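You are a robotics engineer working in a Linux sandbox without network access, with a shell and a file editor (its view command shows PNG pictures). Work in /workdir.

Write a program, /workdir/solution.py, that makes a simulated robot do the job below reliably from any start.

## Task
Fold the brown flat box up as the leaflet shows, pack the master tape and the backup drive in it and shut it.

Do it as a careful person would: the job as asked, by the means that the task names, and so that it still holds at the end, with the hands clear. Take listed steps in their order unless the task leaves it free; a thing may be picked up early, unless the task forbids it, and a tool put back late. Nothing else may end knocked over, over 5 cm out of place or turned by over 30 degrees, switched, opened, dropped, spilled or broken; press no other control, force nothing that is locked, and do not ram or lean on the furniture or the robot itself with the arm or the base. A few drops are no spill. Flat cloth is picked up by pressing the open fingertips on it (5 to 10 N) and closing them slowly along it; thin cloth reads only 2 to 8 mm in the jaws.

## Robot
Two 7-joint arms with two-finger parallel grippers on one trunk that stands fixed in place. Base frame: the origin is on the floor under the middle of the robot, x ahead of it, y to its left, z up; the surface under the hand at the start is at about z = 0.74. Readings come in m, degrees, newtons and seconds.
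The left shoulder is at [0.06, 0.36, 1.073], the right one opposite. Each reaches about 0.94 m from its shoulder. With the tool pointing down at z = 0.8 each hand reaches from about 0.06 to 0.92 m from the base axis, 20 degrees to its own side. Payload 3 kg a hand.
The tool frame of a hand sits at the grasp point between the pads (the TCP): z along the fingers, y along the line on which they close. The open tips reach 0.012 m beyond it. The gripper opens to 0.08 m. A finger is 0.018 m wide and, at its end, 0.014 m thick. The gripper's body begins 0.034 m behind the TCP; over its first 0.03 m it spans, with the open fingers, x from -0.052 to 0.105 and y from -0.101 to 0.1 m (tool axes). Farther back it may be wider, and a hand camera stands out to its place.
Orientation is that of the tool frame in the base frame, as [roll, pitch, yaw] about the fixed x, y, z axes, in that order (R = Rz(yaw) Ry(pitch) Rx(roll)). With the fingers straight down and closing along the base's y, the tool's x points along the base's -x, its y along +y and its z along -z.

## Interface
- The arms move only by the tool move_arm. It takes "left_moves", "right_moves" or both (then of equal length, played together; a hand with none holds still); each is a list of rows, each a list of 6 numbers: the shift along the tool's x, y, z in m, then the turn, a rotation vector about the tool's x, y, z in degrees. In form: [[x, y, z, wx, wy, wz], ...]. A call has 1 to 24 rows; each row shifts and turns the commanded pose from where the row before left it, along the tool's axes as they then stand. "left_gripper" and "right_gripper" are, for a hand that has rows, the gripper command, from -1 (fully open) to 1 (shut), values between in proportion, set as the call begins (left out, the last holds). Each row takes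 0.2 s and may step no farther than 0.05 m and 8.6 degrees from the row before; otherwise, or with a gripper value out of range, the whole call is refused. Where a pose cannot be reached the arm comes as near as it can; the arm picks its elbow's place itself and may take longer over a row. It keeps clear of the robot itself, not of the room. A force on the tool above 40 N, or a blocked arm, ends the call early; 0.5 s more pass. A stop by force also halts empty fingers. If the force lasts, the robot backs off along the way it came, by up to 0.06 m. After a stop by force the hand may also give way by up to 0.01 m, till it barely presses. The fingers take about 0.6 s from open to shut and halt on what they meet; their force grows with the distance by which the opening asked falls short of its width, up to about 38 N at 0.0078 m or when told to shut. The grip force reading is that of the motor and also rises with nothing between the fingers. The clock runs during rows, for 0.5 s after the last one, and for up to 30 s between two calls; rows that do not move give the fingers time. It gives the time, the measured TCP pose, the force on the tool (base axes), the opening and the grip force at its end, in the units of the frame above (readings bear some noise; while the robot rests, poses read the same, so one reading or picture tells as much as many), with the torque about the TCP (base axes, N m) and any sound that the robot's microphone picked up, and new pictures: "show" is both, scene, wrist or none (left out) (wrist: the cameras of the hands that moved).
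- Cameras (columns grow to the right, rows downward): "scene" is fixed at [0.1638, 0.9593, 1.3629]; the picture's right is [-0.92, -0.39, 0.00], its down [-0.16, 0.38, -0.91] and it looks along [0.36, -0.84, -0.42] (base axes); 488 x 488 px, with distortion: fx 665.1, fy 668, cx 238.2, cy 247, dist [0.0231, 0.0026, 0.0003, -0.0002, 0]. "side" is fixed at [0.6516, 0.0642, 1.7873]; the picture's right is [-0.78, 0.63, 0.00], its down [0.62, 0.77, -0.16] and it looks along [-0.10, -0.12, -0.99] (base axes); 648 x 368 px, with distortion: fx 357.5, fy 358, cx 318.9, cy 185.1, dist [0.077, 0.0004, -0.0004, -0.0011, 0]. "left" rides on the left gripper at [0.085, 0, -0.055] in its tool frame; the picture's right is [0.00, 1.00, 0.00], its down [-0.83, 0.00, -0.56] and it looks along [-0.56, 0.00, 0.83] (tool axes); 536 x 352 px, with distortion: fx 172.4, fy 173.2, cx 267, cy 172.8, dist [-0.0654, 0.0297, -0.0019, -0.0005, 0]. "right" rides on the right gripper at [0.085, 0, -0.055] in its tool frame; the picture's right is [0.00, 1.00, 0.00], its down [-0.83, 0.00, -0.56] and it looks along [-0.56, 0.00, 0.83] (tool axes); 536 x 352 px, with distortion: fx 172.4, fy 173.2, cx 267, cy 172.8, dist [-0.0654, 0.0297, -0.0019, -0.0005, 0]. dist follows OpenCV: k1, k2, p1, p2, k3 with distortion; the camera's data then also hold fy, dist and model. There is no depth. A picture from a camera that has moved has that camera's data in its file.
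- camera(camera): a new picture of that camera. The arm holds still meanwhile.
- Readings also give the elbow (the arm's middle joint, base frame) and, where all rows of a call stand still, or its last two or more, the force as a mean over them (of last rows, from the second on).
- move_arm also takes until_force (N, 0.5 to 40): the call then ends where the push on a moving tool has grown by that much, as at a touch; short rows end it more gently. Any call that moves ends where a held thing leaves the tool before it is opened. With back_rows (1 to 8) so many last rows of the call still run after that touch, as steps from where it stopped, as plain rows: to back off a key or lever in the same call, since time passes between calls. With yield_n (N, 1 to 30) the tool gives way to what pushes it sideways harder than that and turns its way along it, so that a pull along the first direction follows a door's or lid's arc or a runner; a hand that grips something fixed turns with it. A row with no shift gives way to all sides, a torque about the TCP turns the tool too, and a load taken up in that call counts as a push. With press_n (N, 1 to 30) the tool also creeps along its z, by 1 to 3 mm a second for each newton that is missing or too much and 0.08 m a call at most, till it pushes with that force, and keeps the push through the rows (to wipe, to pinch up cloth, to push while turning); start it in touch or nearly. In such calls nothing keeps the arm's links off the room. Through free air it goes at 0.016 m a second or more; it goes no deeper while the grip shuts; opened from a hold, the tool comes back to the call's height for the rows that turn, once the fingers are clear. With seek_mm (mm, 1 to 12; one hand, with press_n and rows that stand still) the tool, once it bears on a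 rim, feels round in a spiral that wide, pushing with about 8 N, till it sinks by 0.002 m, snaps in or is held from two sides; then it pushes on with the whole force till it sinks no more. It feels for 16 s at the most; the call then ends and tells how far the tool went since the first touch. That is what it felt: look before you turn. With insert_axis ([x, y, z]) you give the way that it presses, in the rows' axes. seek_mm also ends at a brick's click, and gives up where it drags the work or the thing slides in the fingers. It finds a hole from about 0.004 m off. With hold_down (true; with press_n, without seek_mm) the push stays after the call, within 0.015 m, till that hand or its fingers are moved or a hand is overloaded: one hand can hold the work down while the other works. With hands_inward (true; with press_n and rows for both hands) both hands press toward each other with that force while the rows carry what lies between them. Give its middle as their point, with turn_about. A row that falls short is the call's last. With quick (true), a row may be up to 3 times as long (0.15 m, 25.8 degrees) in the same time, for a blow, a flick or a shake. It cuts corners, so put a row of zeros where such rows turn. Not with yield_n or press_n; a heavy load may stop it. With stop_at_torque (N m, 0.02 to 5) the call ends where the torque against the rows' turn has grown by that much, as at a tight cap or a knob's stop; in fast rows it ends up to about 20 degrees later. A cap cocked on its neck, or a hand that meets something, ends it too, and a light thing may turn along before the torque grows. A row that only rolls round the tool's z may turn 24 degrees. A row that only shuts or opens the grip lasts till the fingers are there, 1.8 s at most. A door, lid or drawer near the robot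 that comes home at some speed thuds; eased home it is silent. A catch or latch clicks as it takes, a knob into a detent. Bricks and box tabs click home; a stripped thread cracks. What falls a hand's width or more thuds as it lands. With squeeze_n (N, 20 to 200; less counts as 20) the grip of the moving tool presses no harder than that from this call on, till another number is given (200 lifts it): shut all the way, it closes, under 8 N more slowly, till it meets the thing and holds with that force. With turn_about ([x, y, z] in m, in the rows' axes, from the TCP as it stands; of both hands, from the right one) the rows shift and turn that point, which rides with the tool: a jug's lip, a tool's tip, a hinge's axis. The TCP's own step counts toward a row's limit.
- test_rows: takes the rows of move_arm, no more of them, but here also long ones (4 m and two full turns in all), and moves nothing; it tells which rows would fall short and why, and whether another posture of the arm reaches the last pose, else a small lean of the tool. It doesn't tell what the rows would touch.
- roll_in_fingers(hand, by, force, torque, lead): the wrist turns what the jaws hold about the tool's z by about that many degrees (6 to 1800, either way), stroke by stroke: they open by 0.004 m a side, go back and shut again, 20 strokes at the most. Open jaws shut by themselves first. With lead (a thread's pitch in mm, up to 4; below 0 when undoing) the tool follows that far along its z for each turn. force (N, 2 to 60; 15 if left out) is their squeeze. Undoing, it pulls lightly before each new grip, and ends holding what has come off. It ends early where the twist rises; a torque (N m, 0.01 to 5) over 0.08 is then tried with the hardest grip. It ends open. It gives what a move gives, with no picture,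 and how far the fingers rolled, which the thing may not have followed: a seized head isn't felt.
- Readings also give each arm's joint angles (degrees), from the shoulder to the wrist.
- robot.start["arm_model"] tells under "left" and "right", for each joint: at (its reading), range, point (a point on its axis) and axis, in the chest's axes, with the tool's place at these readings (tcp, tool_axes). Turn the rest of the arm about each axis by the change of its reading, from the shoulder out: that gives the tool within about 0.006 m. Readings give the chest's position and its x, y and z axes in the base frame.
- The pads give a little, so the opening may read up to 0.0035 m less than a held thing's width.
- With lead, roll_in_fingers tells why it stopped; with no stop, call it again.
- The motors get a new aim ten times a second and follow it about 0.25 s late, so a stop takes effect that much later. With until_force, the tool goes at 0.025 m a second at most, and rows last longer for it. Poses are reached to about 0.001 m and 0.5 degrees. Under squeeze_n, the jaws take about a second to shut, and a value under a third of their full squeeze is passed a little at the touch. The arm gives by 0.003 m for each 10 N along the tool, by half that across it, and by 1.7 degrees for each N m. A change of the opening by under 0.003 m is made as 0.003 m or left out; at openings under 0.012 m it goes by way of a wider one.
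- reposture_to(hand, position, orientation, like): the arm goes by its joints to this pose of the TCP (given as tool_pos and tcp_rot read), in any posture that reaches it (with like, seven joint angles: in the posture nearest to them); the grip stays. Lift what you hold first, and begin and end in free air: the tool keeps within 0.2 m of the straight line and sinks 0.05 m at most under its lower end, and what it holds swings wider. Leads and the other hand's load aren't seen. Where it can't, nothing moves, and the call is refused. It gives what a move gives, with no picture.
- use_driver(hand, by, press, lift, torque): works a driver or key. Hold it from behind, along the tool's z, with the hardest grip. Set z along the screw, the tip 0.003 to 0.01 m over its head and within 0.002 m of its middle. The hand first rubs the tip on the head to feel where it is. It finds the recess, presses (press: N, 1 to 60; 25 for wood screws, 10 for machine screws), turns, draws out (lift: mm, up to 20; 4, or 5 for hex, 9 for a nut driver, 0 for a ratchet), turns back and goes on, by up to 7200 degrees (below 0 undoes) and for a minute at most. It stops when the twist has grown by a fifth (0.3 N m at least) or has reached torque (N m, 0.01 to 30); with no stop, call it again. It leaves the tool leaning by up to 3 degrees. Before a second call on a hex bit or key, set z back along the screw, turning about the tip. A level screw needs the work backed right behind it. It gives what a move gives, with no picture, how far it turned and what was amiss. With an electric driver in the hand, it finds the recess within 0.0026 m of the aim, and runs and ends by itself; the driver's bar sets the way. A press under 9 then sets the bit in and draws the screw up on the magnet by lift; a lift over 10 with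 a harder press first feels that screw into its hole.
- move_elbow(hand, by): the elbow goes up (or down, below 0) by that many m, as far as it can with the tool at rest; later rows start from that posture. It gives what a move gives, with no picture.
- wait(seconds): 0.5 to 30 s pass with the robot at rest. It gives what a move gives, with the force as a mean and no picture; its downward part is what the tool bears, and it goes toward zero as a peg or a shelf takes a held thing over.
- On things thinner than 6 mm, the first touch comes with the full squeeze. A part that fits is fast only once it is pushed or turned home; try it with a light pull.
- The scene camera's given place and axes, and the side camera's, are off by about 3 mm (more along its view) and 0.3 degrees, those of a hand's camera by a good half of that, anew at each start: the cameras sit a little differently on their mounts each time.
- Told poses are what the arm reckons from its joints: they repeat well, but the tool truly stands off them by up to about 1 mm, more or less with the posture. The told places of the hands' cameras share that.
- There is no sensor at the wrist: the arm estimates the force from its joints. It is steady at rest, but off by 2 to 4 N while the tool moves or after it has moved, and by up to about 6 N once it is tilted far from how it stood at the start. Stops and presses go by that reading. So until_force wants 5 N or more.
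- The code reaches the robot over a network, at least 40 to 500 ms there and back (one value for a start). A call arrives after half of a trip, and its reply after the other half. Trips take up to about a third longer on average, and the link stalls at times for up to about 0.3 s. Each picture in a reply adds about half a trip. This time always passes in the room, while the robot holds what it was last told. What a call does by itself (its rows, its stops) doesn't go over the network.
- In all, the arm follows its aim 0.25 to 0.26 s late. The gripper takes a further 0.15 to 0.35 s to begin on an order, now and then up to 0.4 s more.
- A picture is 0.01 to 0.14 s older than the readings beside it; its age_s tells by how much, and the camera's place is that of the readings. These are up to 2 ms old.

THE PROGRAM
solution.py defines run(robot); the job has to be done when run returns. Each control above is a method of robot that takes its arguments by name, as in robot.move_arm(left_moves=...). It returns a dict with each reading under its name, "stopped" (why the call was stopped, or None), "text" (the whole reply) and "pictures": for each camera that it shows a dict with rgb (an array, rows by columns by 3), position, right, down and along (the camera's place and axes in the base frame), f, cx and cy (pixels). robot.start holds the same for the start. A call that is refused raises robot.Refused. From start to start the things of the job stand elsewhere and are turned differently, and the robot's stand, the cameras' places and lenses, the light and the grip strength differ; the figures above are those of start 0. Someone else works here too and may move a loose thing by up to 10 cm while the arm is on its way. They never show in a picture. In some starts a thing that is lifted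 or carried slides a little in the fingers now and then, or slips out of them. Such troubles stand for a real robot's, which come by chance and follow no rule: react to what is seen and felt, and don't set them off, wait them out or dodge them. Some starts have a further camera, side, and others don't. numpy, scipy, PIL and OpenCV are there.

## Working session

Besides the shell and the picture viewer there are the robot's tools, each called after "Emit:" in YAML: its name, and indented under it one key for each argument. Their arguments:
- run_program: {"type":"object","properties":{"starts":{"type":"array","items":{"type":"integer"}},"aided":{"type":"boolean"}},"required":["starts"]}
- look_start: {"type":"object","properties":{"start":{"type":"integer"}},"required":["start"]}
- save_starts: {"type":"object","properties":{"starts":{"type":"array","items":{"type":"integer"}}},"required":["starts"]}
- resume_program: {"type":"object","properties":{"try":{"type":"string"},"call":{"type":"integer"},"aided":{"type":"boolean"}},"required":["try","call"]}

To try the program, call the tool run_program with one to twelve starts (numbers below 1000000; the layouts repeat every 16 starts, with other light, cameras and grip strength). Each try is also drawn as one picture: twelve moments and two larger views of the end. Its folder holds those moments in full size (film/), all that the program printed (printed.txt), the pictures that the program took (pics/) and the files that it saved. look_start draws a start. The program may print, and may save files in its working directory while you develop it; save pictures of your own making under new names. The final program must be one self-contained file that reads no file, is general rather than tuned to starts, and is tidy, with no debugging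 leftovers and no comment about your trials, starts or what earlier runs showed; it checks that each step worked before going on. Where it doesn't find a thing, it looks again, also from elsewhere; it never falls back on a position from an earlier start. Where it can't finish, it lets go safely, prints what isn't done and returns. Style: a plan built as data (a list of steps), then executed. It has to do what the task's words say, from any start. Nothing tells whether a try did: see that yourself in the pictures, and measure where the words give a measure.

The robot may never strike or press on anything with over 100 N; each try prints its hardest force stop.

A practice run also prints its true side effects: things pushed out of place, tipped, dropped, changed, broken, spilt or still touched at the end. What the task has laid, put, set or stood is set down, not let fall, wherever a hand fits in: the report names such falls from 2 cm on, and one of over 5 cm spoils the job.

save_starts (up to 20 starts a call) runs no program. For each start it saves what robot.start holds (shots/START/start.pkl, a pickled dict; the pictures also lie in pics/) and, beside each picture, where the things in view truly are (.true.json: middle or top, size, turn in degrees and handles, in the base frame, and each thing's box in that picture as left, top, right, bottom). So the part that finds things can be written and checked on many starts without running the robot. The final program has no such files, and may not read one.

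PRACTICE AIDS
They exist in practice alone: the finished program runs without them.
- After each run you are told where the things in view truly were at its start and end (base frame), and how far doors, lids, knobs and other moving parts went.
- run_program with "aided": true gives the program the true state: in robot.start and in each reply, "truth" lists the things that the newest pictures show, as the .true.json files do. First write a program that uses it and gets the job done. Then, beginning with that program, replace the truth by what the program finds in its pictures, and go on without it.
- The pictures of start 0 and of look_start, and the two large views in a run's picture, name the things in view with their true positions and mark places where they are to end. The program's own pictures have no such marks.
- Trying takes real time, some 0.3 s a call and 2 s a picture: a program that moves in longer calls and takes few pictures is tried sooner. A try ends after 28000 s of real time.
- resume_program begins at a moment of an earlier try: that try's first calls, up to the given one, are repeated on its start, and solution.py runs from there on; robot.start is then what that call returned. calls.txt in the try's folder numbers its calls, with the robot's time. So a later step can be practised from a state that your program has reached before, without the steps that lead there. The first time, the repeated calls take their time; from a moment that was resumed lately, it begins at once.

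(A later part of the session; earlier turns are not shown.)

```bash
cd /workdir/src; cat 5_job.py
```

```text
# ----------------------------------------------------------------------------------- the workplace

SURE = 0.5  # the share of its edges that a view has to bear out for a thing to count as found
SURVEY = [{LEFT: stance((350, 230, 370), 180), RIGHT: stance((350, -230, 370), 180)},
          {LEFT: stance((620, 240, 340), 90), RIGHT: stance((620, -200, 340), 270)},
          {LEFT: stance((520, 330, 340), 140), RIGHT: stance((450, -380, 340), 230)},
          {LEFT: stance((700, 150, 340), 30), RIGHT: stance((700, -150, 340), 330)}]
HOME = {LEFT: stance((480, 340, ALOFT), 90), RIGHT: stance((480, -340, ALOFT), 270)}
WORK_YAWS = range(-115, -54, 5)


class Job:
    """The two hands, the things and what is known of them."""

    def __init__(self, robot):
        self.link = Link(robot)
        self.hands = {name: Hand(self.link, name) for name in (LEFT, RIGHT)}
        self.box, self.goods = new_box(), {name: new_goods(name) for name in GOODS}
        self.room, self.lane, self.carrying = None, False, False

    def lid_hulls(self):
        """The back wall and the lid, if they stand high."""
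        hulls = list(itertools.compress(self.box.hulls(self.box.state), self.box.hanging_on(['back wall'])))
        return hulls if max(hull[:, 2].max() for hull in hulls) > 70 else []

    def in_box(self, thing):
        x, y, _ = self.box.frame.local(Pose(thing.frame.origin, np.eye(3))).p
        return self.box.state['left side'] > 45 and abs(x) < 80 and abs(y) < 70

    # Getting about

    def rise(self, hand, height=HOVER):
        if hand.aim.p[2] < height - 2:
            hand.move(raised(hand.aim, height))

    def travel(self, hand, pose):
        """Take the hand to a pose in free air, high enough to clear what lies on the way."""
        if np.linalg.norm(hand.aim.p - pose.p) < 25 and np.trace(hand.aim.axes.T @ pose.axes) > 2.98:
            return hand.move(pose) if np.linalg.norm(hand.aim.p - pose.p) > 3 else None
        tight = not self.room or self.lid_hulls()
        tight = tight or self.room.read(self.room.tall, np.linspace(hand.aim.p, pose.p, 12)).min() < 170
        height = ALOFT if tight else HOVER
        self.rise(hand, height)
        hand.fly(raised(pose, max(pose.p[2], height)), self.room.wall if self.room else -650)
        if hand.aim.p[2] > pose.p[2] + 1:
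            hand.move(pose)

    def go_home(self, name):
        self.travel(self.hands[name], HOME[name])

    def stage(self, poses):
        """Bring these hands to these poses in the box's frame, and a hand that has none out of the way."""
        poses = {name: self.box.frame(pose) for name, pose in poses.items()}
        for name in self.hands:
            rival = OTHER[name]
            way = np.linspace(self.hands[rival].aim.p, poses[rival].p, 12) if rival in poses else np.inf
            if name not in poses or np.linalg.norm(np.atleast_2d(way - self.hands[name].aim.p)[:, :2], axis=1).min() < 185:
                self.go_home(name)
        for name, pose in poses.items():
            self.travel(self.hands[name], pose)
        return [self.hands[name] for name in poses]

    def let_go(self):
        """Put down what is carried, open the jaws and draw both hands back."""
        for hand in self.hands.values():
            hand.aim = hand.pose
            with suppress(Trouble):
                if self.carrying and hand.name == LEFT:
                    hand.touch(hand.aim.p[2])
            with suppress(Trouble):
                if hand.aim.p[2] < HOVER - 10:
                    hand.shift(UP * 4, step=2, jaws=hand.opening + 12, squeeze_n=200)
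                    hand.shift(-hand.aim.axes[:, 2] * 50, step=10)
        self.carrying = False
        for name in self.hands:
            with suppress(Trouble):
                self.go_home(name)

    # Looking

    def believe(self, thing, views, creases=None, radius=120, turn=24):
        """Take over what the views show of a thing, if they show it well."""
        inside = thing is not self.box and self.in_box(thing)
        thing.state['z'] = 3 * inside
        state, share = recognise(thing, views, creases, radius, turn, CARD if inside else TABLE)
        if share > SURE:
            thing.state = state
        return share > SURE

    def survey(self, things, creases=None, rounds=1):
        """Look at the table from high up, from more and more places, until these things are found."""
        views = []
        for count, poses in enumerate(SURVEY, 1):
            for name, pose in poses.items():
                self.travel(self.hands[name], pose)
            views += [hand.view() for hand in self.hands.values()]
            if count >= rounds and all(self.believe(t, views, creases, 900, 180) for t in things):
                return views
            if count > rounds:
                views = views[2:]
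        raise Trouble('not found: ' + ', '.join(thing.name for thing in things))

    def look(self, *hands, creases=None):
        """Find the box, and the angles of these creases, from where the hands are, or else from high up."""
        if not self.believe(self.box, [hand.view() for hand in hands], creases):
            self.survey([self.box], creases)
            return False
        return True

    def approach(self, poses):
        """Stage the hands, and look until the box is seen to be where they expect it."""
        for _ in range(4):
            before, hands = self.box.place, self.stage(poses)
            if self.look(hands[0]) and np.linalg.norm((self.box.place - before) * (1, 1, 3)) < 25:
                return (self.box.frame, *hands)
        raise Trouble('the box does not stay where it is')

    # Finding room

    def best_place(self, needs, near):
        """The place that has room for the first of these needs, and for as many of the next as may be."""
        places = np.r_[[near], self.room.places(WORK_YAWS)]
        margins = np.array([self.room.margins(n, places).min(1) for n in needs[:6]])
        if margins[0, 0] > min(0, margins[0].max() - 8) and abs(wrap(near[2] + 85)) < 36:
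            return near
        lasting = np.clip(np.minimum.accumulate(margins[:, 1:]), -10, 20)
        way = np.linalg.norm(places[1:, :2] - near[:2], axis=1) + 3 * abs(places[1:, 2] + 90)
        return places[1:][(3 * np.minimum(margins[0, 1:], 15) + lasting.sum(0) / 2 - way / 30).argmax()]

    def make_room(self, needs):
        """Slide the box to where there is room for the work ahead."""
        loose = [thing for thing in self.goods.values() if not self.in_box(thing)]
        self.room.mind(low=footprint([thing.hulls(thing.state)[0] for thing in loose], 15))
        for _ in range(6):
            goal = self.best_place(needs, self.box.place)
            if np.array_equal(goal, self.box.place):
                return
            self.slide(goal, packed=len(loose) < len(self.goods))
        raise Trouble('the box does not get to a place with room')

    def slide(self, goal, packed):
        """Move the box: by a side wall if it is packed, or else by two fingertips pressed on its base."""
        way, _ = self.room.route(Needs((), outline(self.box, self.box.state), [(0, 30)]), self.box.place, goal)
        grips = [(name, side_grip(SIDE[name], -38, 30, 25)) if packed else (name, stance((0, 40, 3), facing))
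                 for facing in (-90, 90) for name in self.hands]
        name, grip = max(grips, key=lambda g: min(self.room.margins(Needs([g]), way).min(), 30) - g[1].axes[1, 0])
        frame, hand = self.approach({name: raised(grip, HOVER)})
        if np.linalg.norm(self.box.place[:2] - way[0, :2]) > 60:
            return
        if packed:
            clamp(hand, frame(grip))
        else:
            land(hand, frame(grip), 80, 13)
        poses = [raised(Frame(*place)(grip), hand.aim.p[2]) for place in way]
        hand.go(*poses, step=8, turn=2, **({} if packed else {'press_n': 13}))
        hand.open(44 if packed else 80)
        self.box.state.update(zip(('x', 'y', 'yaw'), way[-1]))
        self.rise(hand)
        self.look(hand)


def side_grip(side, y, lean=22, height=17):
    """The jaws astride a side wall, the wrist leaning towards the nearer end of the box."""
    return stance((86.5 * side, y, height), 90 * np.sign(y), (0, lean * np.sign(y)))


def clamp(hand, pose):
    hand.open(44)
    hand.move(raised(pose, max(hand.aim.p[2], pose.p[2])), pose)
    if not 0.8 < hand.grasp(200) < 7:
        raise Trouble(f'the {hand.name} hand has no wall in its jaws')


def land(hand, pose, opening, force):
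    """Put the fingertips down at a pose and lean on them."""
    hand.open(opening)
    hand.move(raised(pose, hand.aim.p[2]), raised(pose, pose.p[2] + 8))
    hand.touch()
    hand.bear(force)
```

```bash
cd /workdir/src; cat 6_act.py
```

```text
# ----------------------------------------------------------------------------------------- actions

class Action:
    """Something to do. It names the poses that take the most room and the angles that it is to leave."""
    stances = ()    # pairs of a hand and a pose in the box's frame
    feet = ()       # points of the box's frame that need the table under them
    goal = {}       # crease: (least, most)
    finished = False

    def done(self, job):
        if self.goal:
            return all(least <= job.box.state[name] <= most for name, (least, most) in self.goal.items())
        return self.finished


class Survey(Action):
    """Find the blank, the goods, the table's edge and everything that has to be kept clear of."""

    def run(self, job):
        things = [job.box, *job.goods.values()]
        for hand in job.hands.values():
            hand.open(80)
            job.rise(hand, ALOFT + 40)
        for thing in things:
            thing.state.update(x=550, y=0)
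        views = job.survey(things, rounds=2)
        shoulders = {name: hand.arm.points[0] for name, hand in job.hands.items()}
        job.room = Room(views, job.box, job.goods.values(), shoulders)
        self.finished = True


class FeelTable(Action):
    """Touch the blank, to learn at what height a hand's arm reckons the table to be."""

    def __init__(self, hand):
        self.hand, self.grip = hand, stance((0, 0, 3), -90)
        self.stances, self.feet = [(hand, self.grip)], [(0, 0)]

    def run(self, job):
        frame, hand = job.approach({self.hand: raised(self.grip, HOVER)})
        land(hand, frame(self.grip), 80, 12)
        hand.correct(UP * (hand.pose.p[2] - self.grip.p[2] + 0.3))
        job.rise(hand)
        self.finished = True


class Calibrate(Action):
    """Each hand sees the flat blank from two opposite sides.

    That tells how its camera sits on its mount, and how far the two arms' reckonings are apart.
    """
    poses = [stance((0, -20, 150), -90), stance((0, 110, 150), 90)]
    stances = list(itertools.product((LEFT, RIGHT), poses))

    def run(self, job):
        box, everything, places = job.box, job.box.hanging_on(['base']), []
        for name, hand in job.hands.items():
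            views = [job.approach({name: pose})[1].view() for pose in self.poses]
            hand.lens.mount = np.zeros(6)
            state = fit(box, box.state, views, {'x': 10, 'y': 10, 'yaw': 5}, everything, (8, 5, 3, 2), lens=hand.lens)
            if any(support(box, state, [view], everything) @ (1, -SURE) < 0 for view in views):
                hand.lens.mount = np.zeros(6)
                raise Trouble('the views of the blank do not agree')
            box.state = state
            places.append(box.frame.origin)
        self.finished = np.linalg.norm(places[0] - places[1]) < 8
        if self.finished:
            job.hands[LEFT].correct(places[0] - places[1])


class Crease(Action):
    """Fold a panel far beyond its angle with the shut fingers, so that it springs back to about that.

    The other hand holds the blank down at `hold`, with its camera towards `hold_facing`. A flat panel
    offers nothing to get under, so the fingers first push on its edge and lift it by friction.
    """
    lifted = 14  # from this slope on, the fingers get under the edge

    def __init__(self, hand, name, along, goal, peak, hold, hold_facing, press=0):
        self.hand, self.name, self.along, self.goal = hand, name, along, {name: goal}
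        self.peak, self.press, panel = peak, press, PANELS[name]
        self.facing, self.out, self.hinge = panel.out, heading(panel.out), panel.hinge
        self.depth = (np.array(panel.outline) @ self.out[:2]).max() - self.hinge
        self.hold = stance((*hold, 3), hold_facing, heading(hold_facing) * 12, HEEL)
        self.view = raised(self.toe(self.depth + 6, 7), HOVER)
        self.stances = [(hand, pose) for pose in (self.toe(self.depth + 6, 7), self.edge(50), self.arc(peak))]
        self.stances += [(OTHER[hand], self.hold)]
        self.feet = [self.toe(self.depth - 20, 0).p[:2], self.hold.p[:2]]

    def toe(self, beyond, z, lean=15):
        point = self.out * (self.hinge + beyond) + abs(heading(self.facing + 90)) * self.along + UP * z
        return stance(point, self.facing, self.out * lean, TOE)

    def edge(self, angle, push=8):
        """The fingers pushing on the edge of the panel at this slope, along the panel."""
        return self.toe((self.depth - push) * cos(angle) + 1.5 * sin(angle),
                        (self.depth - push / 2) * sin(angle), -min(angle + 2, 24))

    def arc(self, angle):
        """The fingers behind the panel, and from 140 degrees on on top of its edge."""
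        radius = self.depth - np.interp(angle, (100, 125, 140), (9, 6, 0))
        return self.toe(radius * cos(angle) + 1.5 * sin(angle) - np.interp(angle, (125, 140), (0, 6)),
                        1.5 + radius * sin(angle) - 1.5 * cos(angle), np.interp(angle, (100, 150), (15, 0)))

    def lift(self, frame, hand):
        hand.move(frame(self.toe(self.depth + 6, 12, 0)), frame(self.edge(0, -5)))
        hand.go(frame(self.edge(0)), *[frame(self.edge(angle)) for angle in range(6, 55, 6)], step=5)
        hand.go(frame(self.edge(54, -3)), frame(self.toe(self.depth + 6, 36, 0)), step=10)

    def fold(self, frame, hand):
        depth, clear = self.depth, min(75, 0.56 * self.peak - 18)
        hand.move(frame(self.toe(depth + 7, 30)), frame(self.toe(depth + 6, 6)))
        path = [self.toe(depth - 3, 6), self.toe(0.73 * depth, 0.68 * depth - 8)]
        path += [self.arc(angle) for angle in [*np.arange(50, self.peak - 5, 15), self.peak]]
        hand.go(*map(frame, path), step=7)
        if self.press:
            hand.stay(10, press_n=self.press)
        path = [self.arc(angle) for angle in [*np.arange(self.peak - 15, clear, -15), clear]]
        hand.go(*map(frame, path + [self.toe(depth * cos(clear) + 8, depth + 14)]), step=8)

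    def run(self, job):
        frame, hand, holder = job.approach({self.hand: self.view, OTHER[self.hand]: raised(self.hold, HOVER)})
        hand.open(0)
        land(holder, frame(self.hold), 80, 27)
        hand.move(frame(self.view))
        if job.box.state[self.name] < self.lifted:
            self.lift(frame, hand)
        self.fold(frame, hand)
        hand.move(frame(self.view))
        job.rise(holder)
        job.look(hand, creases={self.name: (0, 125)})


class TurnEar(Action):
    """Swing an ear into the box, beyond square, while the other hand holds its side wall upright."""

    def __init__(self, side, end):
        self.name, self.side = f'{side} {end} ear', SIDE[side]
        self.end, self.hand = (-1, side) if end == 'front' else (1, OTHER[side])
        self.goal = {self.name: (72, 110)}
        self.grip = side_grip(self.side, -42 * self.end)
        self.view = stance((60 * self.side, 135 * self.end, HOVER), 90 * self.end)
        self.stances = [(self.hand, self.push(-50, 10)), (self.hand, self.push(168)), (self.hand, self.view),
                        (OTHER[self.hand], self.grip)]
        self.feet = [(0, 10)]

    def push(self, angle, gap=0, z=24):
        radius, back = 34 - 2 * self.end, 1.5 + 14.5 * abs(cos(angle)) + 9 * abs(sin(angle)) + gap
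        x, y = 86.5 - radius * sin(angle) + back * cos(angle), 73 + radius * cos(angle) + back * sin(angle)
        return stance((x * self.side, y * self.end, z), 90 * self.end, (0, 10 * self.end))

    def run(self, job):
        waiting = raised(side_grip(self.side, -75 * self.end), HOVER)
        frame, hand, holder = job.approach({self.hand: self.view, OTHER[self.hand]: waiting})
        hand.open(0)
        clamp(holder, frame(self.grip))
        hand.move(frame(self.push(-50, 10, 80)), frame(self.push(-50, 10)))
        hand.go(*[frame(self.push(angle)) for angle in (-50, -25, 0, 22, 45, 68, 90, 112, 135, 168)], step=8)
        hand.go(*[frame(self.push(angle)) for angle in (135, 112, 90, 75)], frame(self.push(75, z=75)), step=12)
        hand.move(frame(self.view))
        holder.open(44)
        holder.move(frame(raised(self.grip, 80)), frame(waiting))
        job.look(hand, creases={self.name: (0, 130)})


def front_view():
    return stance((45, -125, HOVER), 0)


class FrontAction(Action):
    """Work on the front wall with the right hand's outer finger, while the left hand holds the box."""
    grip = side_grip(-1, 42)

    @staticmethod
    def finger(y, z, lean, opening=62):
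        return stance((45, y, z), 0, (0, -lean), (0, opening / 2, 12))

    def begin(self, job):
        frame, hand, holder = job.approach({RIGHT: front_view(), LEFT: raised(self.grip, HOVER)})
        hand.open(62)
        clamp(holder, frame(self.grip))
        return frame, hand, holder


class RollFront(FrontAction):
    """Raise the front wall and bend the inner wall over, so that the jaws can straddle the two."""
    goal = {'front wall': (12, 65), 'inner wall': (65, 115)}
    feet = [(0, -10)]

    def __init__(self):
        self.stances = [(RIGHT, self.finger(-176, 10, 25)), (RIGHT, self.bend(20, 180)), (LEFT, self.grip)]

    def bend(self, wall, inner):
        """The finger on the inner wall, with the front wall and the inner wall at these slopes."""
        y = -76.5 - 49.5 * cos(wall) - 31 * cos(inner) - 1.5 * sin(inner)
        z = 1.5 + 49.5 * sin(wall) + 31 * sin(inner) - 1.5 * cos(inner)
        return self.finger(y, z, np.interp(inner, (70, 140, 180), (28, 22, 0)))

    def run(self, job):
        frame, hand, holder = self.begin(job)
        hand.move(frame(self.finger(-176, HOVER - 30, 25)), frame(self.finger(-176, 10, 25)))
        slopes = ((0, 50), (0, 68), (3, 85), (15, 102), (30, 118), (45, 132), (58, 143), (45, 140), (32, 146),
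                  (24, 162), (20, 174), (18, 184))
        hand.go(frame(self.finger(-158, 10, 28)), *[frame(self.bend(*s)) for s in slopes], step=5, turn=4)
        slopes = ((20, 165), (22, 145), (23, 125), (23, 105), (20, 85))
        hand.go(*[frame(self.bend(*s)) for s in slopes], frame(self.finger(-140, 85, 25)), step=8)
        hand.move(frame(front_view()))
        holder.open(44)
        job.rise(holder)
        job.look(hand, creases={'front wall': (0, 50), 'inner wall': (20, 110)})


class LockFront(FrontAction):
    """Pinch the inner wall down over the ears and press the wall's top until the tabs click home."""
    goal = {'front wall': (84, 95), 'wall top': (75, 100)}
    feet = [(-50, -80), (45, -73)]
    thumb = stance((-50, -73, 52), 180, (-15, 0))

    def __init__(self):
        self.stances = [(RIGHT, self.finger(-146, 12, 30)), (RIGHT, self.wall(86, 40)), (LEFT, self.grip),
                        (LEFT, self.thumb)]

    def wall(self, angle, lean, opening=62, radius=36):
        return self.finger(-76.5 - radius * cos(angle) - 1.5 * sin(angle),
                           1.5 + radius * sin(angle) - 1.5 * cos(angle), lean, opening)

    def run(self, job):
        frame, hand, holder = self.begin(job)
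        hand.move(frame(self.finger(-146, HOVER - 30, 30)), frame(self.finger(-146, 10, 30)))
        path = [self.finger(-120, 10, 30)] + [self.wall(*a) for a in ((27, 30), (40, 33), (55, 36), (70, 38), (86, 40))]
        hand.go(*map(frame, path), step=7)
        for lean, opening, radius in ((40, 40, 36), (18, 33, 32), (4, 26, 27), (0, 18, 22), (0, 12, 17)):
            hand.go(frame(self.wall(87, lean, opening, radius)), step=4, turn=4)
            hand.stay(2, opening)
        hand.go(frame(stance((45, -73, 19), 0)), step=3, jaws=0, squeeze_n=20)
        hand.stay(4)
        holder.open(44)
        job.rise(holder, 110)
        holder.move(frame(stance((-150, 0, 110), 180, (-15, 0))), jaws=0)
        land(holder, frame(self.thumb), 0, 30)
        clicks = job.link.clicks
        for _ in range(6):
            hand.stay(4, 13.5)
            holder.bear(33)
            hand.stay(5, 0, squeeze_n=20)
            if job.link.clicks >= clicks + 2:
                break
        hand.stay(4, 13.5)
        holder.move(frame(raised(self.thumb, 90)), frame(stance((-150, 0, HOVER), 180)))
        hand.open(30)
        hand.move(raised(hand.aim, 90), frame(front_view()))
        job.box.state.update({'front wall': 89, 'wall top': 88, 'inner wall': 92})
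        job.look(hand, creases={'front wall': (45, 90)})
        if job.box.state['front wall'] < 84:
            job.box.state['wall top'] = 35


def on_lid(wall, lid, along, off):
    """The y and z of a point that lies `along` the lid and `off` its inner face, at these two angles."""
    slope = wall + lid
    return (76.5 + 43 * cos(wall) + along * cos(slope) - off * sin(slope),
            1.5 + 43 * sin(wall) + along * sin(slope) + off * cos(slope))


LID_VIEW = stance((-150, 60, 260), 180)


class RaiseLid(Action):
    """Take the lid by its left wing and swing the back wall upright. Both spring back half way."""
    goal = {'back wall': (30, 65), 'lid': (10, 50)}
    feet = [(0, 10), (0, 190)]
    grip = side_grip(1, -38, 30, 25)

    def __init__(self):
        self.stances = [(LEFT, self.wing(0, 0)), (LEFT, self.wing(88, 17)), (RIGHT, self.grip)]

    @staticmethod
    def wing(wall, lid):
        return stance((-80.5, *on_lid(wall, lid, 70, 20)), 90, (0, -0.48 * (wall + lid)), (0, 0, 0))

    def run(self, job):
        now = job.box.state['back wall'], job.box.state['lid']
        waiting = Pose(self.wing(*now).p - self.wing(*now).axes[:, 2] * 110, self.wing(*now).axes)
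        frame, hand, holder = job.approach({LEFT: waiting, RIGHT: raised(self.grip, HOVER)})
        hand.open(36)
        clamp(holder, frame(self.grip))
        hand.move(frame(waiting), frame(self.wing(*now)))
        if not 0.8 < hand.grasp(20) < 7:
            raise Trouble('the wing is not in the jaws')
        path = [a for a in ((2, 10), (5, 22), (10, 35), (18, 45), (30, 47)) if sum(a) > sum(now)]
        path += [(45, 45), (58, 38), (70, 30), (80, 23), (88, 17), (75, 29), (60, 44), (45, 60), (46, 48), (47, 38)]
        hand.go(*[frame(self.wing(*a)) for a in path], step=12)
        job.box.state.update({'back wall': 42, 'lid': 26})
        hand.open(36)
        hand.shift(-hand.aim.axes[:, 2] * 60 - frame.axes[:, 0] * 8, step=15)
        hand.shift(-frame.axes[:, 0] * 60)
        holder.open(44)
        job.rise(holder)
        job.stage({LEFT: LID_VIEW})
        job.look(hand, creases={'back wall': (25, 55), 'lid': (10, 45)})


class Carry(Action):
    """Take one of the goods somewhere with the left hand."""

    def __init__(self, name):
        self.name, self.size = name, GOODS[name]

    def needs(self, thing, grip):
        return Needs([(LEFT, grip)], outline(thing, {}))

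    def take(self, job):
        """Grasp the thing across its width, where the fingers have most room; gives the grip."""
        thing, hand, width = job.goods[self.name], job.hands[LEFT], self.size.width
        others = [other.hulls(other.state)[0] for other in job.goods.values() if other is not thing]
        job.room.mind(low=footprint(others), tall=footprint(job.lid_hulls()))
        job.go_home(RIGHT)
        for _ in range(4):
            before = thing.place
            grips = [stance((x, 0, 4), facing) for facing in (0, 180) for x in (0, -10, 10, -18, 18)]
            grip = max(grips, key=lambda g: np.minimum(job.room.margins(Needs([(LEFT, g)]), thing.place[None]),
                                                       (0, 20, 0, 40)).sum() - abs(g.p[0]) / 3)
            job.travel(hand, thing.frame(raised(grip, HOVER)))
            hand.open(80)
            if not job.believe(thing, [hand.view()], turn=30):
                job.survey([thing])
            elif np.linalg.norm((thing.place - before) * (1, 1, 1)) < 12:
                break
        else:
            raise Trouble(f'the {self.name} does not stay where it is')
        hand.open(width + (7 if job.in_box(thing) else 14))
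        hand.move(thing.frame(raised(grip, HOVER)), thing.frame(raised(grip, grip.p[2] + 24)))
        if hand.go(thing.frame(grip), step=4, until_force=7) and hand.pose.p[2] > grip.p[2] + 7:
            raise Trouble(f'a finger came down on something beside the {self.name}')
        if abs(hand.grasp(30) - width) > 4:
            raise Trouble(f'the {self.name} is not in the jaws')
        job.carrying = True
        return grip

    def bring(self, job, grip, goal, floor):
        """Carry the thing low over the table, or just over the box's wall, and set it down on `floor`."""
        thing, hand = job.goods[self.name], job.hands[LEFT]
        way, _ = job.room.route(self.needs(thing, grip), thing.place, goal, (0.1, 1, 1, 1))
        way = np.r_[[thing.place], way]
        walled = job.box.state['left side'] > 45
        heights = np.interp(np.linalg.norm(way[:, :2] - job.box.place[:2], axis=1), (190, 230), (LOW + 24 * walled, LOW))
        poses = [Frame(*place, height)(grip) for place, height in zip(way, heights)]
        try:
            hand.move(*poses, raised(poses[-1], floor + grip.p[2] + 8), step=25, turn=6)
        finally:
            job.carrying = hand.opening > self.size.width - 6
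            thing.state.update(zip(('x', 'y', 'yaw'), min(way, key=lambda p: np.linalg.norm(p[:2] - hand.pose.p[:2]))))
        if not job.carrying:
            raise Trouble(f'the {self.name} slipped out')
        hand.shift(-UP * 11, step=3, until_force=6)
        hand.stay(4, self.size.width + 7, squeeze_n=200)
        job.carrying = False

    def check(self, job):
        thing, hand = job.goods[self.name], job.hands[LEFT]
        job.rise(hand)
        hand.open(80)
        if not job.believe(thing, [hand.view()], radius=40):
            job.survey([thing])


class Clear(Carry):
    """Move one of the goods out of the lane in which the box is going to be folded."""

    def done(self, job):
        thing = job.goods[self.name]
        return not (job.lane & footprint(thing.hulls(thing.state))).any()

    def run(self, job):
        thing, grip = job.goods[self.name], self.take(job)
        others = [other.hulls(other.state)[0] for other in job.goods.values() if other is not thing]
        job.room.mind(low=footprint(others, 10) | job.lane)
        places = job.room.places(range(0, 360, 30))
        ring = outline(thing, {})
        margins = job.room.margins(Needs([(LEFT, grip)], ring, ring), places).min(1)
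        way = np.linalg.norm(places[:, :2] - thing.place[:2], axis=1)
        goal = places[(np.minimum(margins, 20) - way / 50 - 4 * abs(cos(places[:, 2]))).argmax()]
        job.room.mind(low=footprint(others))
        self.bring(job, grip, goal, 0)
        self.check(job)


class Pack(Carry):
    """Lay one of the goods on the base at `x`; then push it on to `rest` to make room for the other."""
    feet = [(-75, -60), (75, -60), (0, 60)]

    def __init__(self, name, x, rest):
        super().__init__(name)
        self.x, self.rest = x, rest
        self.stances = [(LEFT, stance((x, 0, 7), -90))]

    def done(self, job):
        thing = job.goods[self.name]
        corners = (thing.hulls(thing.state)[0] - job.box.frame.origin) @ job.box.frame.axes
        return (abs(corners[:, :2] - (0, 2)) < (77, 63)).all() and abs(corners[:, 0].mean() - self.rest) < 7

    def run(self, job):
        thing, hand = job.goods[self.name], job.hands[LEFT]
        job.approach({LEFT: LID_VIEW})
        grip = self.take(job)
        frame = job.box.frame
        facing = tool_angles(grip.axes, 90)[0]
        self.bring(job, grip, vec(*frame(stance((self.x, 0, 0), 0)).p[:2], job.box.state['yaw'] - 90 - facing), 3)
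        if self.rest != self.x:
            start, end = (x + self.size.width / 2 + 14.5 for x in (self.x + 6, self.rest))
            job.rise(hand, 75)
            hand.open(0)
            hand.move(frame(stance((start, 0, 63), -90)), frame(stance((start, 0, 8), -90)))
            hand.go(*[frame(stance((x, 0, 8), -90)) for x in (end, end + 6)], step=5)
            thing.state.update(zip('xy', frame(stance((self.rest, 0, 0), 0)).p))
        self.check(job)


class Shut(Action):
    """Push the back wall up and the lid over, tuck the flap in behind the front wall and press the lid home.

    The left fingers stand behind the back wall and the hand's body bows over onto the lid. The right
    fingers stop the box from sliding, and then tuck the flap.
    """
    goal = {'back wall': (85, 95), 'lid': (86, 96)}
    feet = [(-75, -60), (75, -60), (0, 60)]

    def __init__(self):
        self.stances = [(LEFT, self.behind(42, 10, 28, 85)), (LEFT, self.behind(90, 41, -27)),
                        (RIGHT, self.before(-110, 80)), (RIGHT, self.before(-90, 30))]

    @staticmethod
    def behind(wall, reach, lean, gap=0):
        y, z = on_lid(wall, 0, 0, 0)
        return stance((0, y + 2 + gap, z), 90, (0, lean), (-9, 0, 12 - reach))

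    @staticmethod
    def before(y, z):
        return stance((0, y, z), -90, (0, -38), TOE)

    def run(self, job):
        job.approach({LEFT: LID_VIEW})
        wall, lid = job.box.state['back wall'], job.box.state['lid']
        gap = max(25, on_lid(wall, lid, 143, 0)[0] - on_lid(wall, 0, 0, 0)[0] + 35)
        start = self.behind(wall, 10, 28, gap)
        frame, stop, hand = job.approach({RIGHT: raised(self.before(-110, 80), HOVER), LEFT: raised(start, 240)})
        stop.open(60)
        hand.open(0)
        stop.move(frame(self.before(-90, 80)), frame(self.before(-90, 30)))
        stop.go(frame(self.before(-78.5, 30)), step=4)
        hand.move(frame(raised(start, 240)), frame(start), step=25)
        hand.go(frame(self.behind(wall, 10, 28, 10)), step=15)
        path = ((wall + 5, 10, 28), (58, 10, 26), (70, 12, 20), (85, 15, 5, -1), (90, 20, 0, -2), (90, 32, -15, -3))
        hand.go(*[frame(self.behind(*a)) for a in path if a[0] > wall], step=5, turn=3)
        stop.go(frame(self.before(-96, 30)), frame(self.before(-96, 72)), step=10)
        stop.go(*[frame(self.before(*a)) for a in ((-82, 72), (-76, 67.5), (-69, 63.5), (-62.5, 62.5))], step=3)
        hand.go(frame(self.behind(90, 35.5, -19.5, -3)), step=2, turn=1)
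        stop.go(frame(self.before(-85, 66)), frame(self.before(-110, 80)), step=6)
        hand.go(frame(self.behind(90, 40.5, -26.3, -3)), step=2, turn=1.5)
        hand.go(*[frame(self.behind(*a)) for a in ((90, 35, -19, -3), (90, 30, -12, 6), (90, 20, 0, 30))], step=4)
        job.box.state.update({'back wall': 90, 'lid': 90, 'flap': 88})
        job.stage({LEFT: LID_VIEW})
        job.look(hand, creases={'back wall': (45, 90), 'lid': (30, 90)})
```

```bash
cd /workdir/src; cat 7_plan.py dev.py tr.py x.py 3_room.py
```

```text
# ---------------------------------------------------------------------------------------- the plan

# A step is tried up to `tries` times. If it `follows` on the step before, that one is done again
# whenever its result has been lost.
Step = namedtuple('Step', 'title action follows tries', defaults=(False, 4))


class MarkLane(Action):
    """Mark the strip of the table that the folding will take, and the blank's way there."""

    def __init__(self, plan):
        self.plan = plan

    def run(self, job):
        job.room.mind()
        goal = job.best_place(needs_of([s for s in self.plan if s.action.stances]), job.box.place)
        way, _ = job.room.route(Needs((), outline(job.box, job.box.state), [(0, 30)]), job.box.place, goal)
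        states = [{**job.box.state, 'x': x, 'y': y, 'yaw': yaw} for x, y, yaw in way]
        job.lane = footprint([np.concatenate(job.box.hulls(state)) for state in states], 30)
        job.lane |= abs(GRID[..., 1] - goal[1]) < 200
        self.finished = True


def make_plan():
    plan = [Step('look over the table', Survey())]
    plan += [Step('choose where to fold', MarkLane(plan))]
    plan += [Step(f'move the {name} out of the way', Clear(name), tries=5) for name in GOODS]
    plan += [Step(f'feel the table with the {hand} hand', FeelTable(hand)) for hand in (RIGHT, LEFT)]
    plan += [Step('calibrate the cameras', Calibrate())]
    plan += [Step(f'fold up the {hand} side', Crease(hand, f'{hand} side', -25, (80, 106), 158, (-58 * SIDE[hand], 22),
                                                     90 + 90 * SIDE[hand], 26)) for hand in (LEFT, RIGHT)]
    plan += [Step(f'turn in the {side} {end} ear', TurnEar(side, end))
             for side in (LEFT, RIGHT) for end in ('front', 'back')]
    plan += [Step('bend the inner wall', Crease(RIGHT, 'inner wall', 0, (40, 115), 165, (0, 55), 90)),
             Step('lock the inner wall in its slots', LockFront(), True)]
    plan += [Step(f'fold up the {hand} wing', Crease(hand, f'{hand} wing', 195, (85, 106), 165, (-55 * SIDE[hand], 195),
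                                                     90 + 90 * SIDE[hand], 14)) for hand in (LEFT, RIGHT)]
    plan += [Step('fold up the flap', Crease(LEFT, 'flap', -30, (48, 72), 118, (0, 105), -90)),
             Step('raise the back wall', RaiseLid()),
             Step('pack the master tape', Pack('master tape', -26, -44), tries=5),
             Step('pack the backup drive', Pack('backup drive', 31, 31), tries=5),
             Step('shut the lid', Shut())]
    return plan


def needs_of(steps, box=new_box()):
    """The room that each of these steps takes, with the box as the steps before it leave it."""
    angles, needs = dict(box.state), []
    for step in steps:
        needs.append(Needs(step.action.stances, outline(box, angles), step.action.feet))
        angles.update({name: min(least + 8, most) for name, (least, most) in step.action.goal.items()})
    return needs


def execute(job, plan):
    """Do the steps in their order, each until it is seen to have worked; gives those that are left."""
    tries, index = Counter(), 0
    while index < len(plan):
        step = plan[index]
        if step.action.done(job):
            index += 1
            continue
        if step.follows and not plan[index - 1].action.done(job):
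            index -= 1
            continue
        if tries[index] == step.tries:
            break
        tries[index] += 1
        print(step.title)
        try:
            if step.action.stances:
                job.make_room(needs_of([s for s in plan[index:] if s.action.stances], job.box))
            step.action.run(job)
        except Trouble as trouble:
            print(f'  {trouble}')
            job.let_go()
            with suppress(Trouble):
                if job.room:
                    job.survey([job.box], {name: (0, 110) for name in step.action.goal})
    return plan[index:]


def run(robot):
    job, left = Job(robot), make_plan()
    try:
        left = execute(job, left)
    finally:
        job.let_go()
        print('not done: ' + '; '.join(step.title for step in left) if left else 'the box is packed and shut')

# ======================================================================== practice hooks
import pickle, time, traceback
np.set_printoptions(precision=1, suppress=True, linewidth=220)
LOG = open('log.txt', 'w'); D = type('D', (), dict(n=0, truth={}, job=None, looks=[], t0=time.time()))
def log(*a): print(D.n, *a, file=LOG, flush=True)
_print = print
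def print(*a, **k):
    if 'file' in k: return _print(*a, **k)
    log('##', *[str(x)[:90] for x in a], '[%.0fs]' % D.job.link.last['time_s'] if D.job else ''); _print(str(a[0])[:80]) if str(a[0]).startswith(('not done', 'the box is', '  ')) else None
ABBR = {'right side':'RS','left side':'LS','right back ear':'RBE','left back ear':'LBE','right front ear':'RFE','left front ear':'LFE','back wall':'BW','lid':'LID','flap':'LF','right wing':'RW','left wing':'LW','front wall':'FW','wall top':'WT','inner wall':'IW'}
def truth_of(ts):
    o = {}
    for t in ts:
        n = t['name']
        if n == 'brown flat box' or n in GOODS:
            o.setdefault('box' if n[1] == 'r' else n, {}).update(x=t['centre'][0]*1000, y=t['centre'][1]*1000, yaw=t['yaw'], tilt=t['tilt'], cz=t['centre'][2]*1000)
        elif 'now' in t:
            k = n[15:].replace('lid wing', 'wing').replace('lid flap', 'flap')
            if k in ABBR: o.setdefault('box', {})[k] = t['now']
    return o
_call = Link.call
def call(self, control, **kw):
    D.n += 1
    try: r = _call(self, control, **kw)
    except Trouble as e: log('  REFUSED', str(e)[:200]); raise
    if control == 'camera':
        for k, v in truth_of(r.get('truth', [])).items(): D.truth.setdefault(k, {}).update(v)
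    if r.get('stopped') and 'until_force' not in kw: log('  STOP', r['stopped'][:64])
    for l in r['text'].split('\n'):
        if 'heard' in l: log('  SND', l[:80])
    if control == 'reposture_to' and VERBOSE: log('  fly', kw['hand'], vec(*kw['position'])*1000, vec(*r[kw['hand']+'_joint angles']).round(), vec(*r[kw['hand']+'_elbow'])*1000)
    if control == 'move_arm':
        y = r['right_elbow'][1]*1000
        if D.job and D.job.room and y < D.job.room.wall+95: log('  ELBOW', y)
    return r
Link.call = call
_init = Job.__init__
def init(self, robot):
    if 'arm_model' not in robot.start: robot.start['arm_model'] = AM['arm_model']
    _init(self, robot); D.job = self
Job.__init__ = init
_rec = recognise
def recognise(thing, views, creases=None, radius=120, turn=24, ground=TABLE):
    t0 = time.time(); s, q = _rec(thing, views, creases, radius, turn, ground); T = dict(D.truth.get(thing.name, {})); o = []
    if 'x' in T:
        dy = wrap(s['yaw']-T['yaw']) if thing.name == 'box' else wrap(2*(s['yaw']-T['yaw']))/2
        o += ['err', vec(s['x']-T['x'], s['y']-T['y'], dy), 't%g' % T['tilt'] if T['tilt'] else '']
    o += ['%s %.0f/%.0f' % (ABBR[k], s[k], T.get(k, -99)) for k in ABBR if k in s and (k in (creases or {}) or abs(s[k]-T.get(k, s[k])) > 7)]
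    log('  see', thing.name[:6], len(views), vec(s['x'], s['y'], wrap(s['yaw'])).round(), 'q%.2f' % q, *o, '%.1fs' % (time.time()-t0) if time.time()-t0 > 4 else '')
    if SAVE:
        pickle.dump(dict(n=D.n, name=thing.name, state=dict(thing.state), creases=creases, radius=radius, turn=turn, ground=ground, truth=T, got=s, q=q,
                         views=[(v.raw, v.lens.mount.copy(), v.lens.table_colour) for v in views]), open('look_%04d_%s.pkl' % (D.n, thing.name[:3]), 'wb'))
    if CHEAT and 'x' in T and len(views) == 1:
        s = {**s, **{k: v for k, v in T.items() if k in s and k != 'yaw'}, 'yaw': s['yaw']-dy}; q = 1
    return s, q
_vinit = View.__init__
def vinit(self, picture, lens, tool, opening):
    _vinit(self, picture, lens, tool, opening)
    self.raw = ({**picture, 'rgb': cv2.imencode('.png', np.asarray(picture['rgb']))[1]}, tuple(tool), opening)
View.__init__ = vinit
_best = Job.best_place
def best_place(self, needs, near):
    g = _best(self, needs, near)
    if not np.array_equal(g, near): log('  place', near, self.room.margins(needs[0], near[None])[0], '->', g, self.room.margins(needs[0], g[None])[0], vec(*[self.room.margin(n, g) for n in needs[1:6]]).round())
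    return g
Job.best_place = best_place
def st(h, tag='', at=TIP):
    p = D.job.box.frame.local(h.pose); log('  ', tag, h.name[0], p.p+p.axes@at, 'F', D.job.box.frame.axes.T@h.reading('force'), 'w%.1f' % h.opening)
def peek(h, tag='', keys=None):
    h.link.call('camera', camera=h.name); T = D.truth['box']
    log('  peek', tag, '%d %d %g' % (T['x'], T['y'], T['yaw']), *['%s=%.0f' % (ABBR[k], T[k]) for k in ABBR if k in T and (ABBR[k] in keys if keys else abs(T[k]) > .5)])
def snapshot(job, index):
    pickle.dump(dict(n=D.n, index=index, box=job.box.state, goods={k: t.state for k, t in job.goods.items()}, offset={k: h.offset for k, h in job.hands.items()}, lane=np.packbits(job.lane) if job.lane is not False else None,
                     room=job.room and dict(edge=job.room.edge, wall=job.room.wall, shoulders=job.room.shoulders, fixed_low=np.packbits(job.room.fixed_low), fixed_tall=np.packbits(job.room.fixed_tall)),
                     lens={k: (h.lens.mount, h.lens.table_colour) for k, h in job.hands.items()}, aim={k: tuple(h.aim) for k, h in job.hands.items()}, AM=job.link.robot.start.get('arm_model')), open('snap_%04d.pkl' % D.n, 'wb'))
def restore(job, S):
    un = lambda b: np.unpackbits(b)[:GRID[..., 0].size].reshape(GRID.shape[:2]) > 0
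    job.box.state = S['box']; D.n = S['n']
    for k, s in S['goods'].items(): job.goods[k].state = s
    if S['lane'] is not None: job.lane = un(S['lane'])
    job.room = Room.__new__(Room); job.room.__dict__.update(S['room']); job.room.fixed_low = un(S['room']['fixed_low']); job.room.fixed_tall = un(S['room']['fixed_tall']); job.room.mind()
    for k, h in job.hands.items(): h.lens.mount, h.lens.table_colour = S['lens'][k]; h.aim = Pose(*S['aim'][k]); h.offset = S['offset'][k]
class Halt(BaseException): pass
def run(robot):
    global AM
    S = pickle.loads(RESUME) if RESUME else None
    if S: AM = {'arm_model': S['AM']}
    job, plan = Job(robot), make_plan(); first = 0
    if S: restore(job, S); first = S['index']
    for i, s in enumerate(plan):
        def wrapd(s=s, i=i, f=s.action.run):
            def g(job):
                if i > LAST: raise Halt
                snapshot(job, i); f(job); log('  ->', s.title, 'OK' if s.action.done(job) else 'NOT OK')
                if i == 0: log('  room edge %.0f wall %.0f' % (job.room.edge, job.room.wall))
                if isinstance(s.action, Calibrate): log('  mount', *[np.r_[h.lens.mount*(1, 1, 1, 10, 10, 10), h.offset] for h in job.hands.values()])
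            return g
        s.action.run = wrapd()
    if NOFIX:
        def lg(self): raise Halt
        Job.let_go = lg
    try:
        left = execute(job, plan[first:LAST+1]); snapshot(job, LAST+1-len(left))
        if LAST >= len(plan)-1 or left: job.let_go()
        print('not done: '+left[0].title if left else 'the box is done')
    except Halt: log('halt')
    except Exception: log(traceback.format_exc()); _print('crash')
    log('real %.0fs' % (time.time()-D.t0))
_send=Hand.send
def send(self,rows,jaws=None,**o):
    try: return _send(self,rows,jaws,**o)
    finally:
        if getattr(D,'tr',0) and self.pose.p[2]<40:
            p=D.job.box.frame.local(self.pose); log('   ',self.name[0],p.p+p.axes@TIP,tool_angles(p.axes,0)[1:],'F',D.job.box.frame.axes.T@self.reading('force'),'w%.1f g%.0f'%(self.opening,self.reading('grip_force')), 'P' if 'press_n' in o else '')
Hand.send=send
def traced(cls):
    f=cls.run
    def g(self,job):
        D.tr=1
        try: f(self,job)
        finally: D.tr=0
    cls.run=g
traced(Crease)
_send=Hand.send
def send(self,rows,jaws=None,**o):
    try: return _send(self,rows,jaws,**o)
    finally:
        if getattr(D,'tr',0) and self.pose.p[2]<40:
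            p=D.job.box.frame.local(self.pose); log('   ',self.name[0],p.p+p.axes@TIP,tool_angles(p.axes,0)[1:],'F',D.job.box.frame.axes.T@self.reading('force'),'w%.1f g%.0f'%(self.opening,self.reading('grip_force')), 'P' if 'press_n' in o else '')
Hand.send=send
def traced(cls):
    f=cls.run
    def g(self,job):
        D.tr=1
        try: f(self,job)
        finally: D.tr=0
    cls.run=g
traced(Crease)
def exp(job,plan):
    for a in [s.action for s in make_plan() if isinstance(s.action,Crease)]:
        self=a; k=ABBR[self.name]; keys=[k,'FW','WT'] if k=='IW' else [k]
        frame, hand, holder = job.approach({self.hand: self.view, OTHER[self.hand]: raised(self.hold, HOVER)})
        hand.open(0); land(holder, frame(self.hold), 80, 27); hand.move(frame(self.view)); D.tr=1
        self.lift(frame,hand); D.tr=0; peek(hand,'',keys)
        hand.move(frame(self.view)); job.rise(holder); job.look(hand, creases={self.name: (0, 60)})
    raise Halt
execute=exp
# ---------------------------------------------------------------------------------------- the room

LEFT, RIGHT = 'left', 'right'
OTHER = {LEFT: RIGHT, RIGHT: LEFT}
SIDE = {LEFT: -1, RIGHT: 1}         # the box's x on the side of each hand
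FACING = {LEFT: 85, RIGHT: 255}     # the middle of the facings that each wrist can turn to
HAND_BALLS = np.array([(0, -47, 4, 11), (0, 47, 4, 11), (0, -78, -62, 30), (0, 78, -62, 30), (92, 0, -67, 20),
                       (-38, 0, -65, 20), (0, 0, -150, 55), (0, 0, -210, 75)])  # x, y, z and radius
LOW = 28            # things up to this height are low
HOVER = 130         # a hand travels this high over the box,
ALOFT = 310         # and this high over everything


def distances(taken):
    """The distance of each cell from the taken ones, negative inside them."""
    outside, inside = (cv2.distanceTransform(m.astype(np.uint8), cv2.DIST_L2, 5) for m in (~taken, taken))
    return np.clip(outside - inside, -200, 200) * CELL


def footprint(hulls, margin=0):
    cells = np.zeros(GRID.shape[:2], np.uint8)
    for hull in hulls:
        fill_hull(cells, (hull[:, 1::-1] - CORNER[::-1]) / CELL)
    return distances(cells > 0) <= margin


class Needs:
    """The room that some work takes, in the frame of the thing that is worked on.

    `stances` are pairs of a hand and a pose, `outline` is the thing's own extent and `feet` are the
    points that need the table under them.
    """

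    def __init__(self, stances=(), outline=(), feet=()):
        self.stances, self.feet = list(stances), np.reshape(feet, (-1, 2))
        balls = [np.c_[pose.p + HAND_BALLS[:, :3] @ pose.axes.T, HAND_BALLS[:, 3]] for _, pose in stances]
        self.balls = np.concatenate(balls + [np.array([(x, y, 0, 5) for x, y in outline]).reshape(-1, 4)])


def outline(thing, angles):
    """Points round the thing as it is seen from above, in its own frame."""
    points = np.concatenate(thing.hulls({**angles, 'x': 0, 'y': 0, 'yaw': 0, 'z': 0}))
    ring = cv2.convexHull(points[:, :2].astype(np.float32))[:, 0]
    return np.concatenate([np.linspace(a, b, 1 + int(np.linalg.norm(b - a) / 30), endpoint=False)
                           for a, b in zip(ring, np.roll(ring, -1, 0))])


class Room:
    """The table's edge and what stands on the table, carved out of several views."""

    def __init__(self, views, box, goods, shoulders):
        self.shoulders = shoulders
        free = np.zeros((2, *GRID.shape[:2]), bool)
        for view in views:
            clear = cv2.erode(np.uint8(view.bare), np.ones((3, 3)))
            blank = np.zeros_like(clear)
            for hull in box.hulls(box.state):
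                fill_hull(blank, view.pixels(hull))
            for level, (height, image) in enumerate(((0, clear), (45, clear | cv2.dilate(blank, np.ones((5, 5)))))):
                free[level] |= view.sample(np.float32(image * ~view.blank), grid_at(height)) > 0.5
        table = GRID[cv2.erode(free[0].astype(np.uint8), np.ones((9, 9))) > 0]
        self.edge, self.wall = np.percentile(table, 0.3, axis=0) - 4 * CELL
        free[0] |= footprint(box.hulls(box.state), 8) | footprint([t.hulls(t.state)[0] for t in goods], 12)
        free[0] |= (GRID[..., 0] < self.edge + 12) & (GRID[..., 0] > 190) & (GRID[..., 1] > self.wall)
        self.fixed_low, self.fixed_tall = (cv2.morphologyEx(np.uint8(taken), cv2.MORPH_OPEN, np.ones((2, 2))) > 0
                                           for taken in (~free[0], ~free[0] & ~free[1]))
        self.mind()

    def mind(self, low=False, tall=False):
        """From now on, keep clear of these cells too."""
        self.low, self.tall = distances(self.fixed_low | low | tall), distances(self.fixed_tall | tall)

    @staticmethod
    def read(cells, points):
        index = np.clip(np.round((points[..., :2] - CORNER) / CELL), 0, np.subtract(cells.shape, 1)).astype(int)
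        return cells[index[..., 0], index[..., 1]]

    def margins(self, needs, places):
        """For each place (x, y, yaw), what is to spare: from low things, tall things, the edge, in reach."""
        c, s = cos(places[:, 2:]), sin(places[:, 2:])

        def spread(points):
            x, y = np.reshape(points, (-1, np.shape(points)[-1])).T[:2]
            return np.stack([places[:, :1] + c * x - s * y, places[:, 1:2] + s * x + c * y], -1)

        balls, bottom, radius = spread(needs.balls), needs.balls[:, 2] - needs.balls[:, 3], needs.balls[:, 3]
        reach = []
        for hand, pose in needs.stances:
            back = -pose.axes[:, 2]
            flange = pose.p + 207 * back
            arm = np.c_[spread(flange)[:, 0], np.full(len(places), flange[2])] - self.shoulders[hand]
            axis = np.c_[spread(back)[:, 0] - places[:, :2], np.full(len(places), back[2])]
            span = np.linalg.norm(arm - 88 * unit(arm - axis * (arm * axis).sum(1)[:, None]), axis=1)
            facing = places[:, 2] + tool_angles(pose.axes, 0)[0]
            reach += [695 - span, span - 250, 2 * (150 - abs(wrap(facing - FACING[hand])))]
        kinds = ((self.read(self.low, balls) - radius - 8)[:, bottom < LOW], self.read(self.tall, balls) - radius - 12,
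                 spread(needs.feet)[..., 0] - self.edge - 12, np.reshape(reach, (-1, len(places))).T)
        return np.stack([kind.min(1, initial=99) for kind in kinds], 1)

    def margin(self, needs, place):
        return self.margins(needs, np.array([place])).min()

    def places(self, yaws):
        return np.array(list(itertools.product(np.arange(self.edge - 30, 850, 10), range(-400, 560, 10), yaws)))

    def route(self, needs, start, goal, care=(1, 1, 1, 1)):
        """Places that lead from start to goal by way of one other, and the least margins along them."""
        goal = vec(goal[0], goal[1], start[2] + wrap(goal[2] - start[2]))
        shifts = range(-160, 161, 40)
        turns = (-0.5, 0, 0.5)
        ways = (start + goal) / 2 + [(x, y, t * (goal[2] - start[2])) for x in shifts for y in shifts for t in turns]
        ways = np.concatenate([np.linspace(start, ways, 9, axis=1)[:, 1:], np.linspace(ways, goal, 9, axis=1)[:, 1:]], 1)
        margins = self.margins(needs, ways.reshape(-1, 3)).reshape(len(ways), -1, 4)
        steps = np.linalg.norm(np.diff(ways, axis=1, prepend=start + 0 * ways[:, :1]) * (1, 1, 2), axis=2)
        best = (steps * (1 + np.maximum(12 - margins, 0) ** 2 @ care / 30) + steps ** 2 / 500).sum(1).argmin()
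        return ways[best], margins[best]
```

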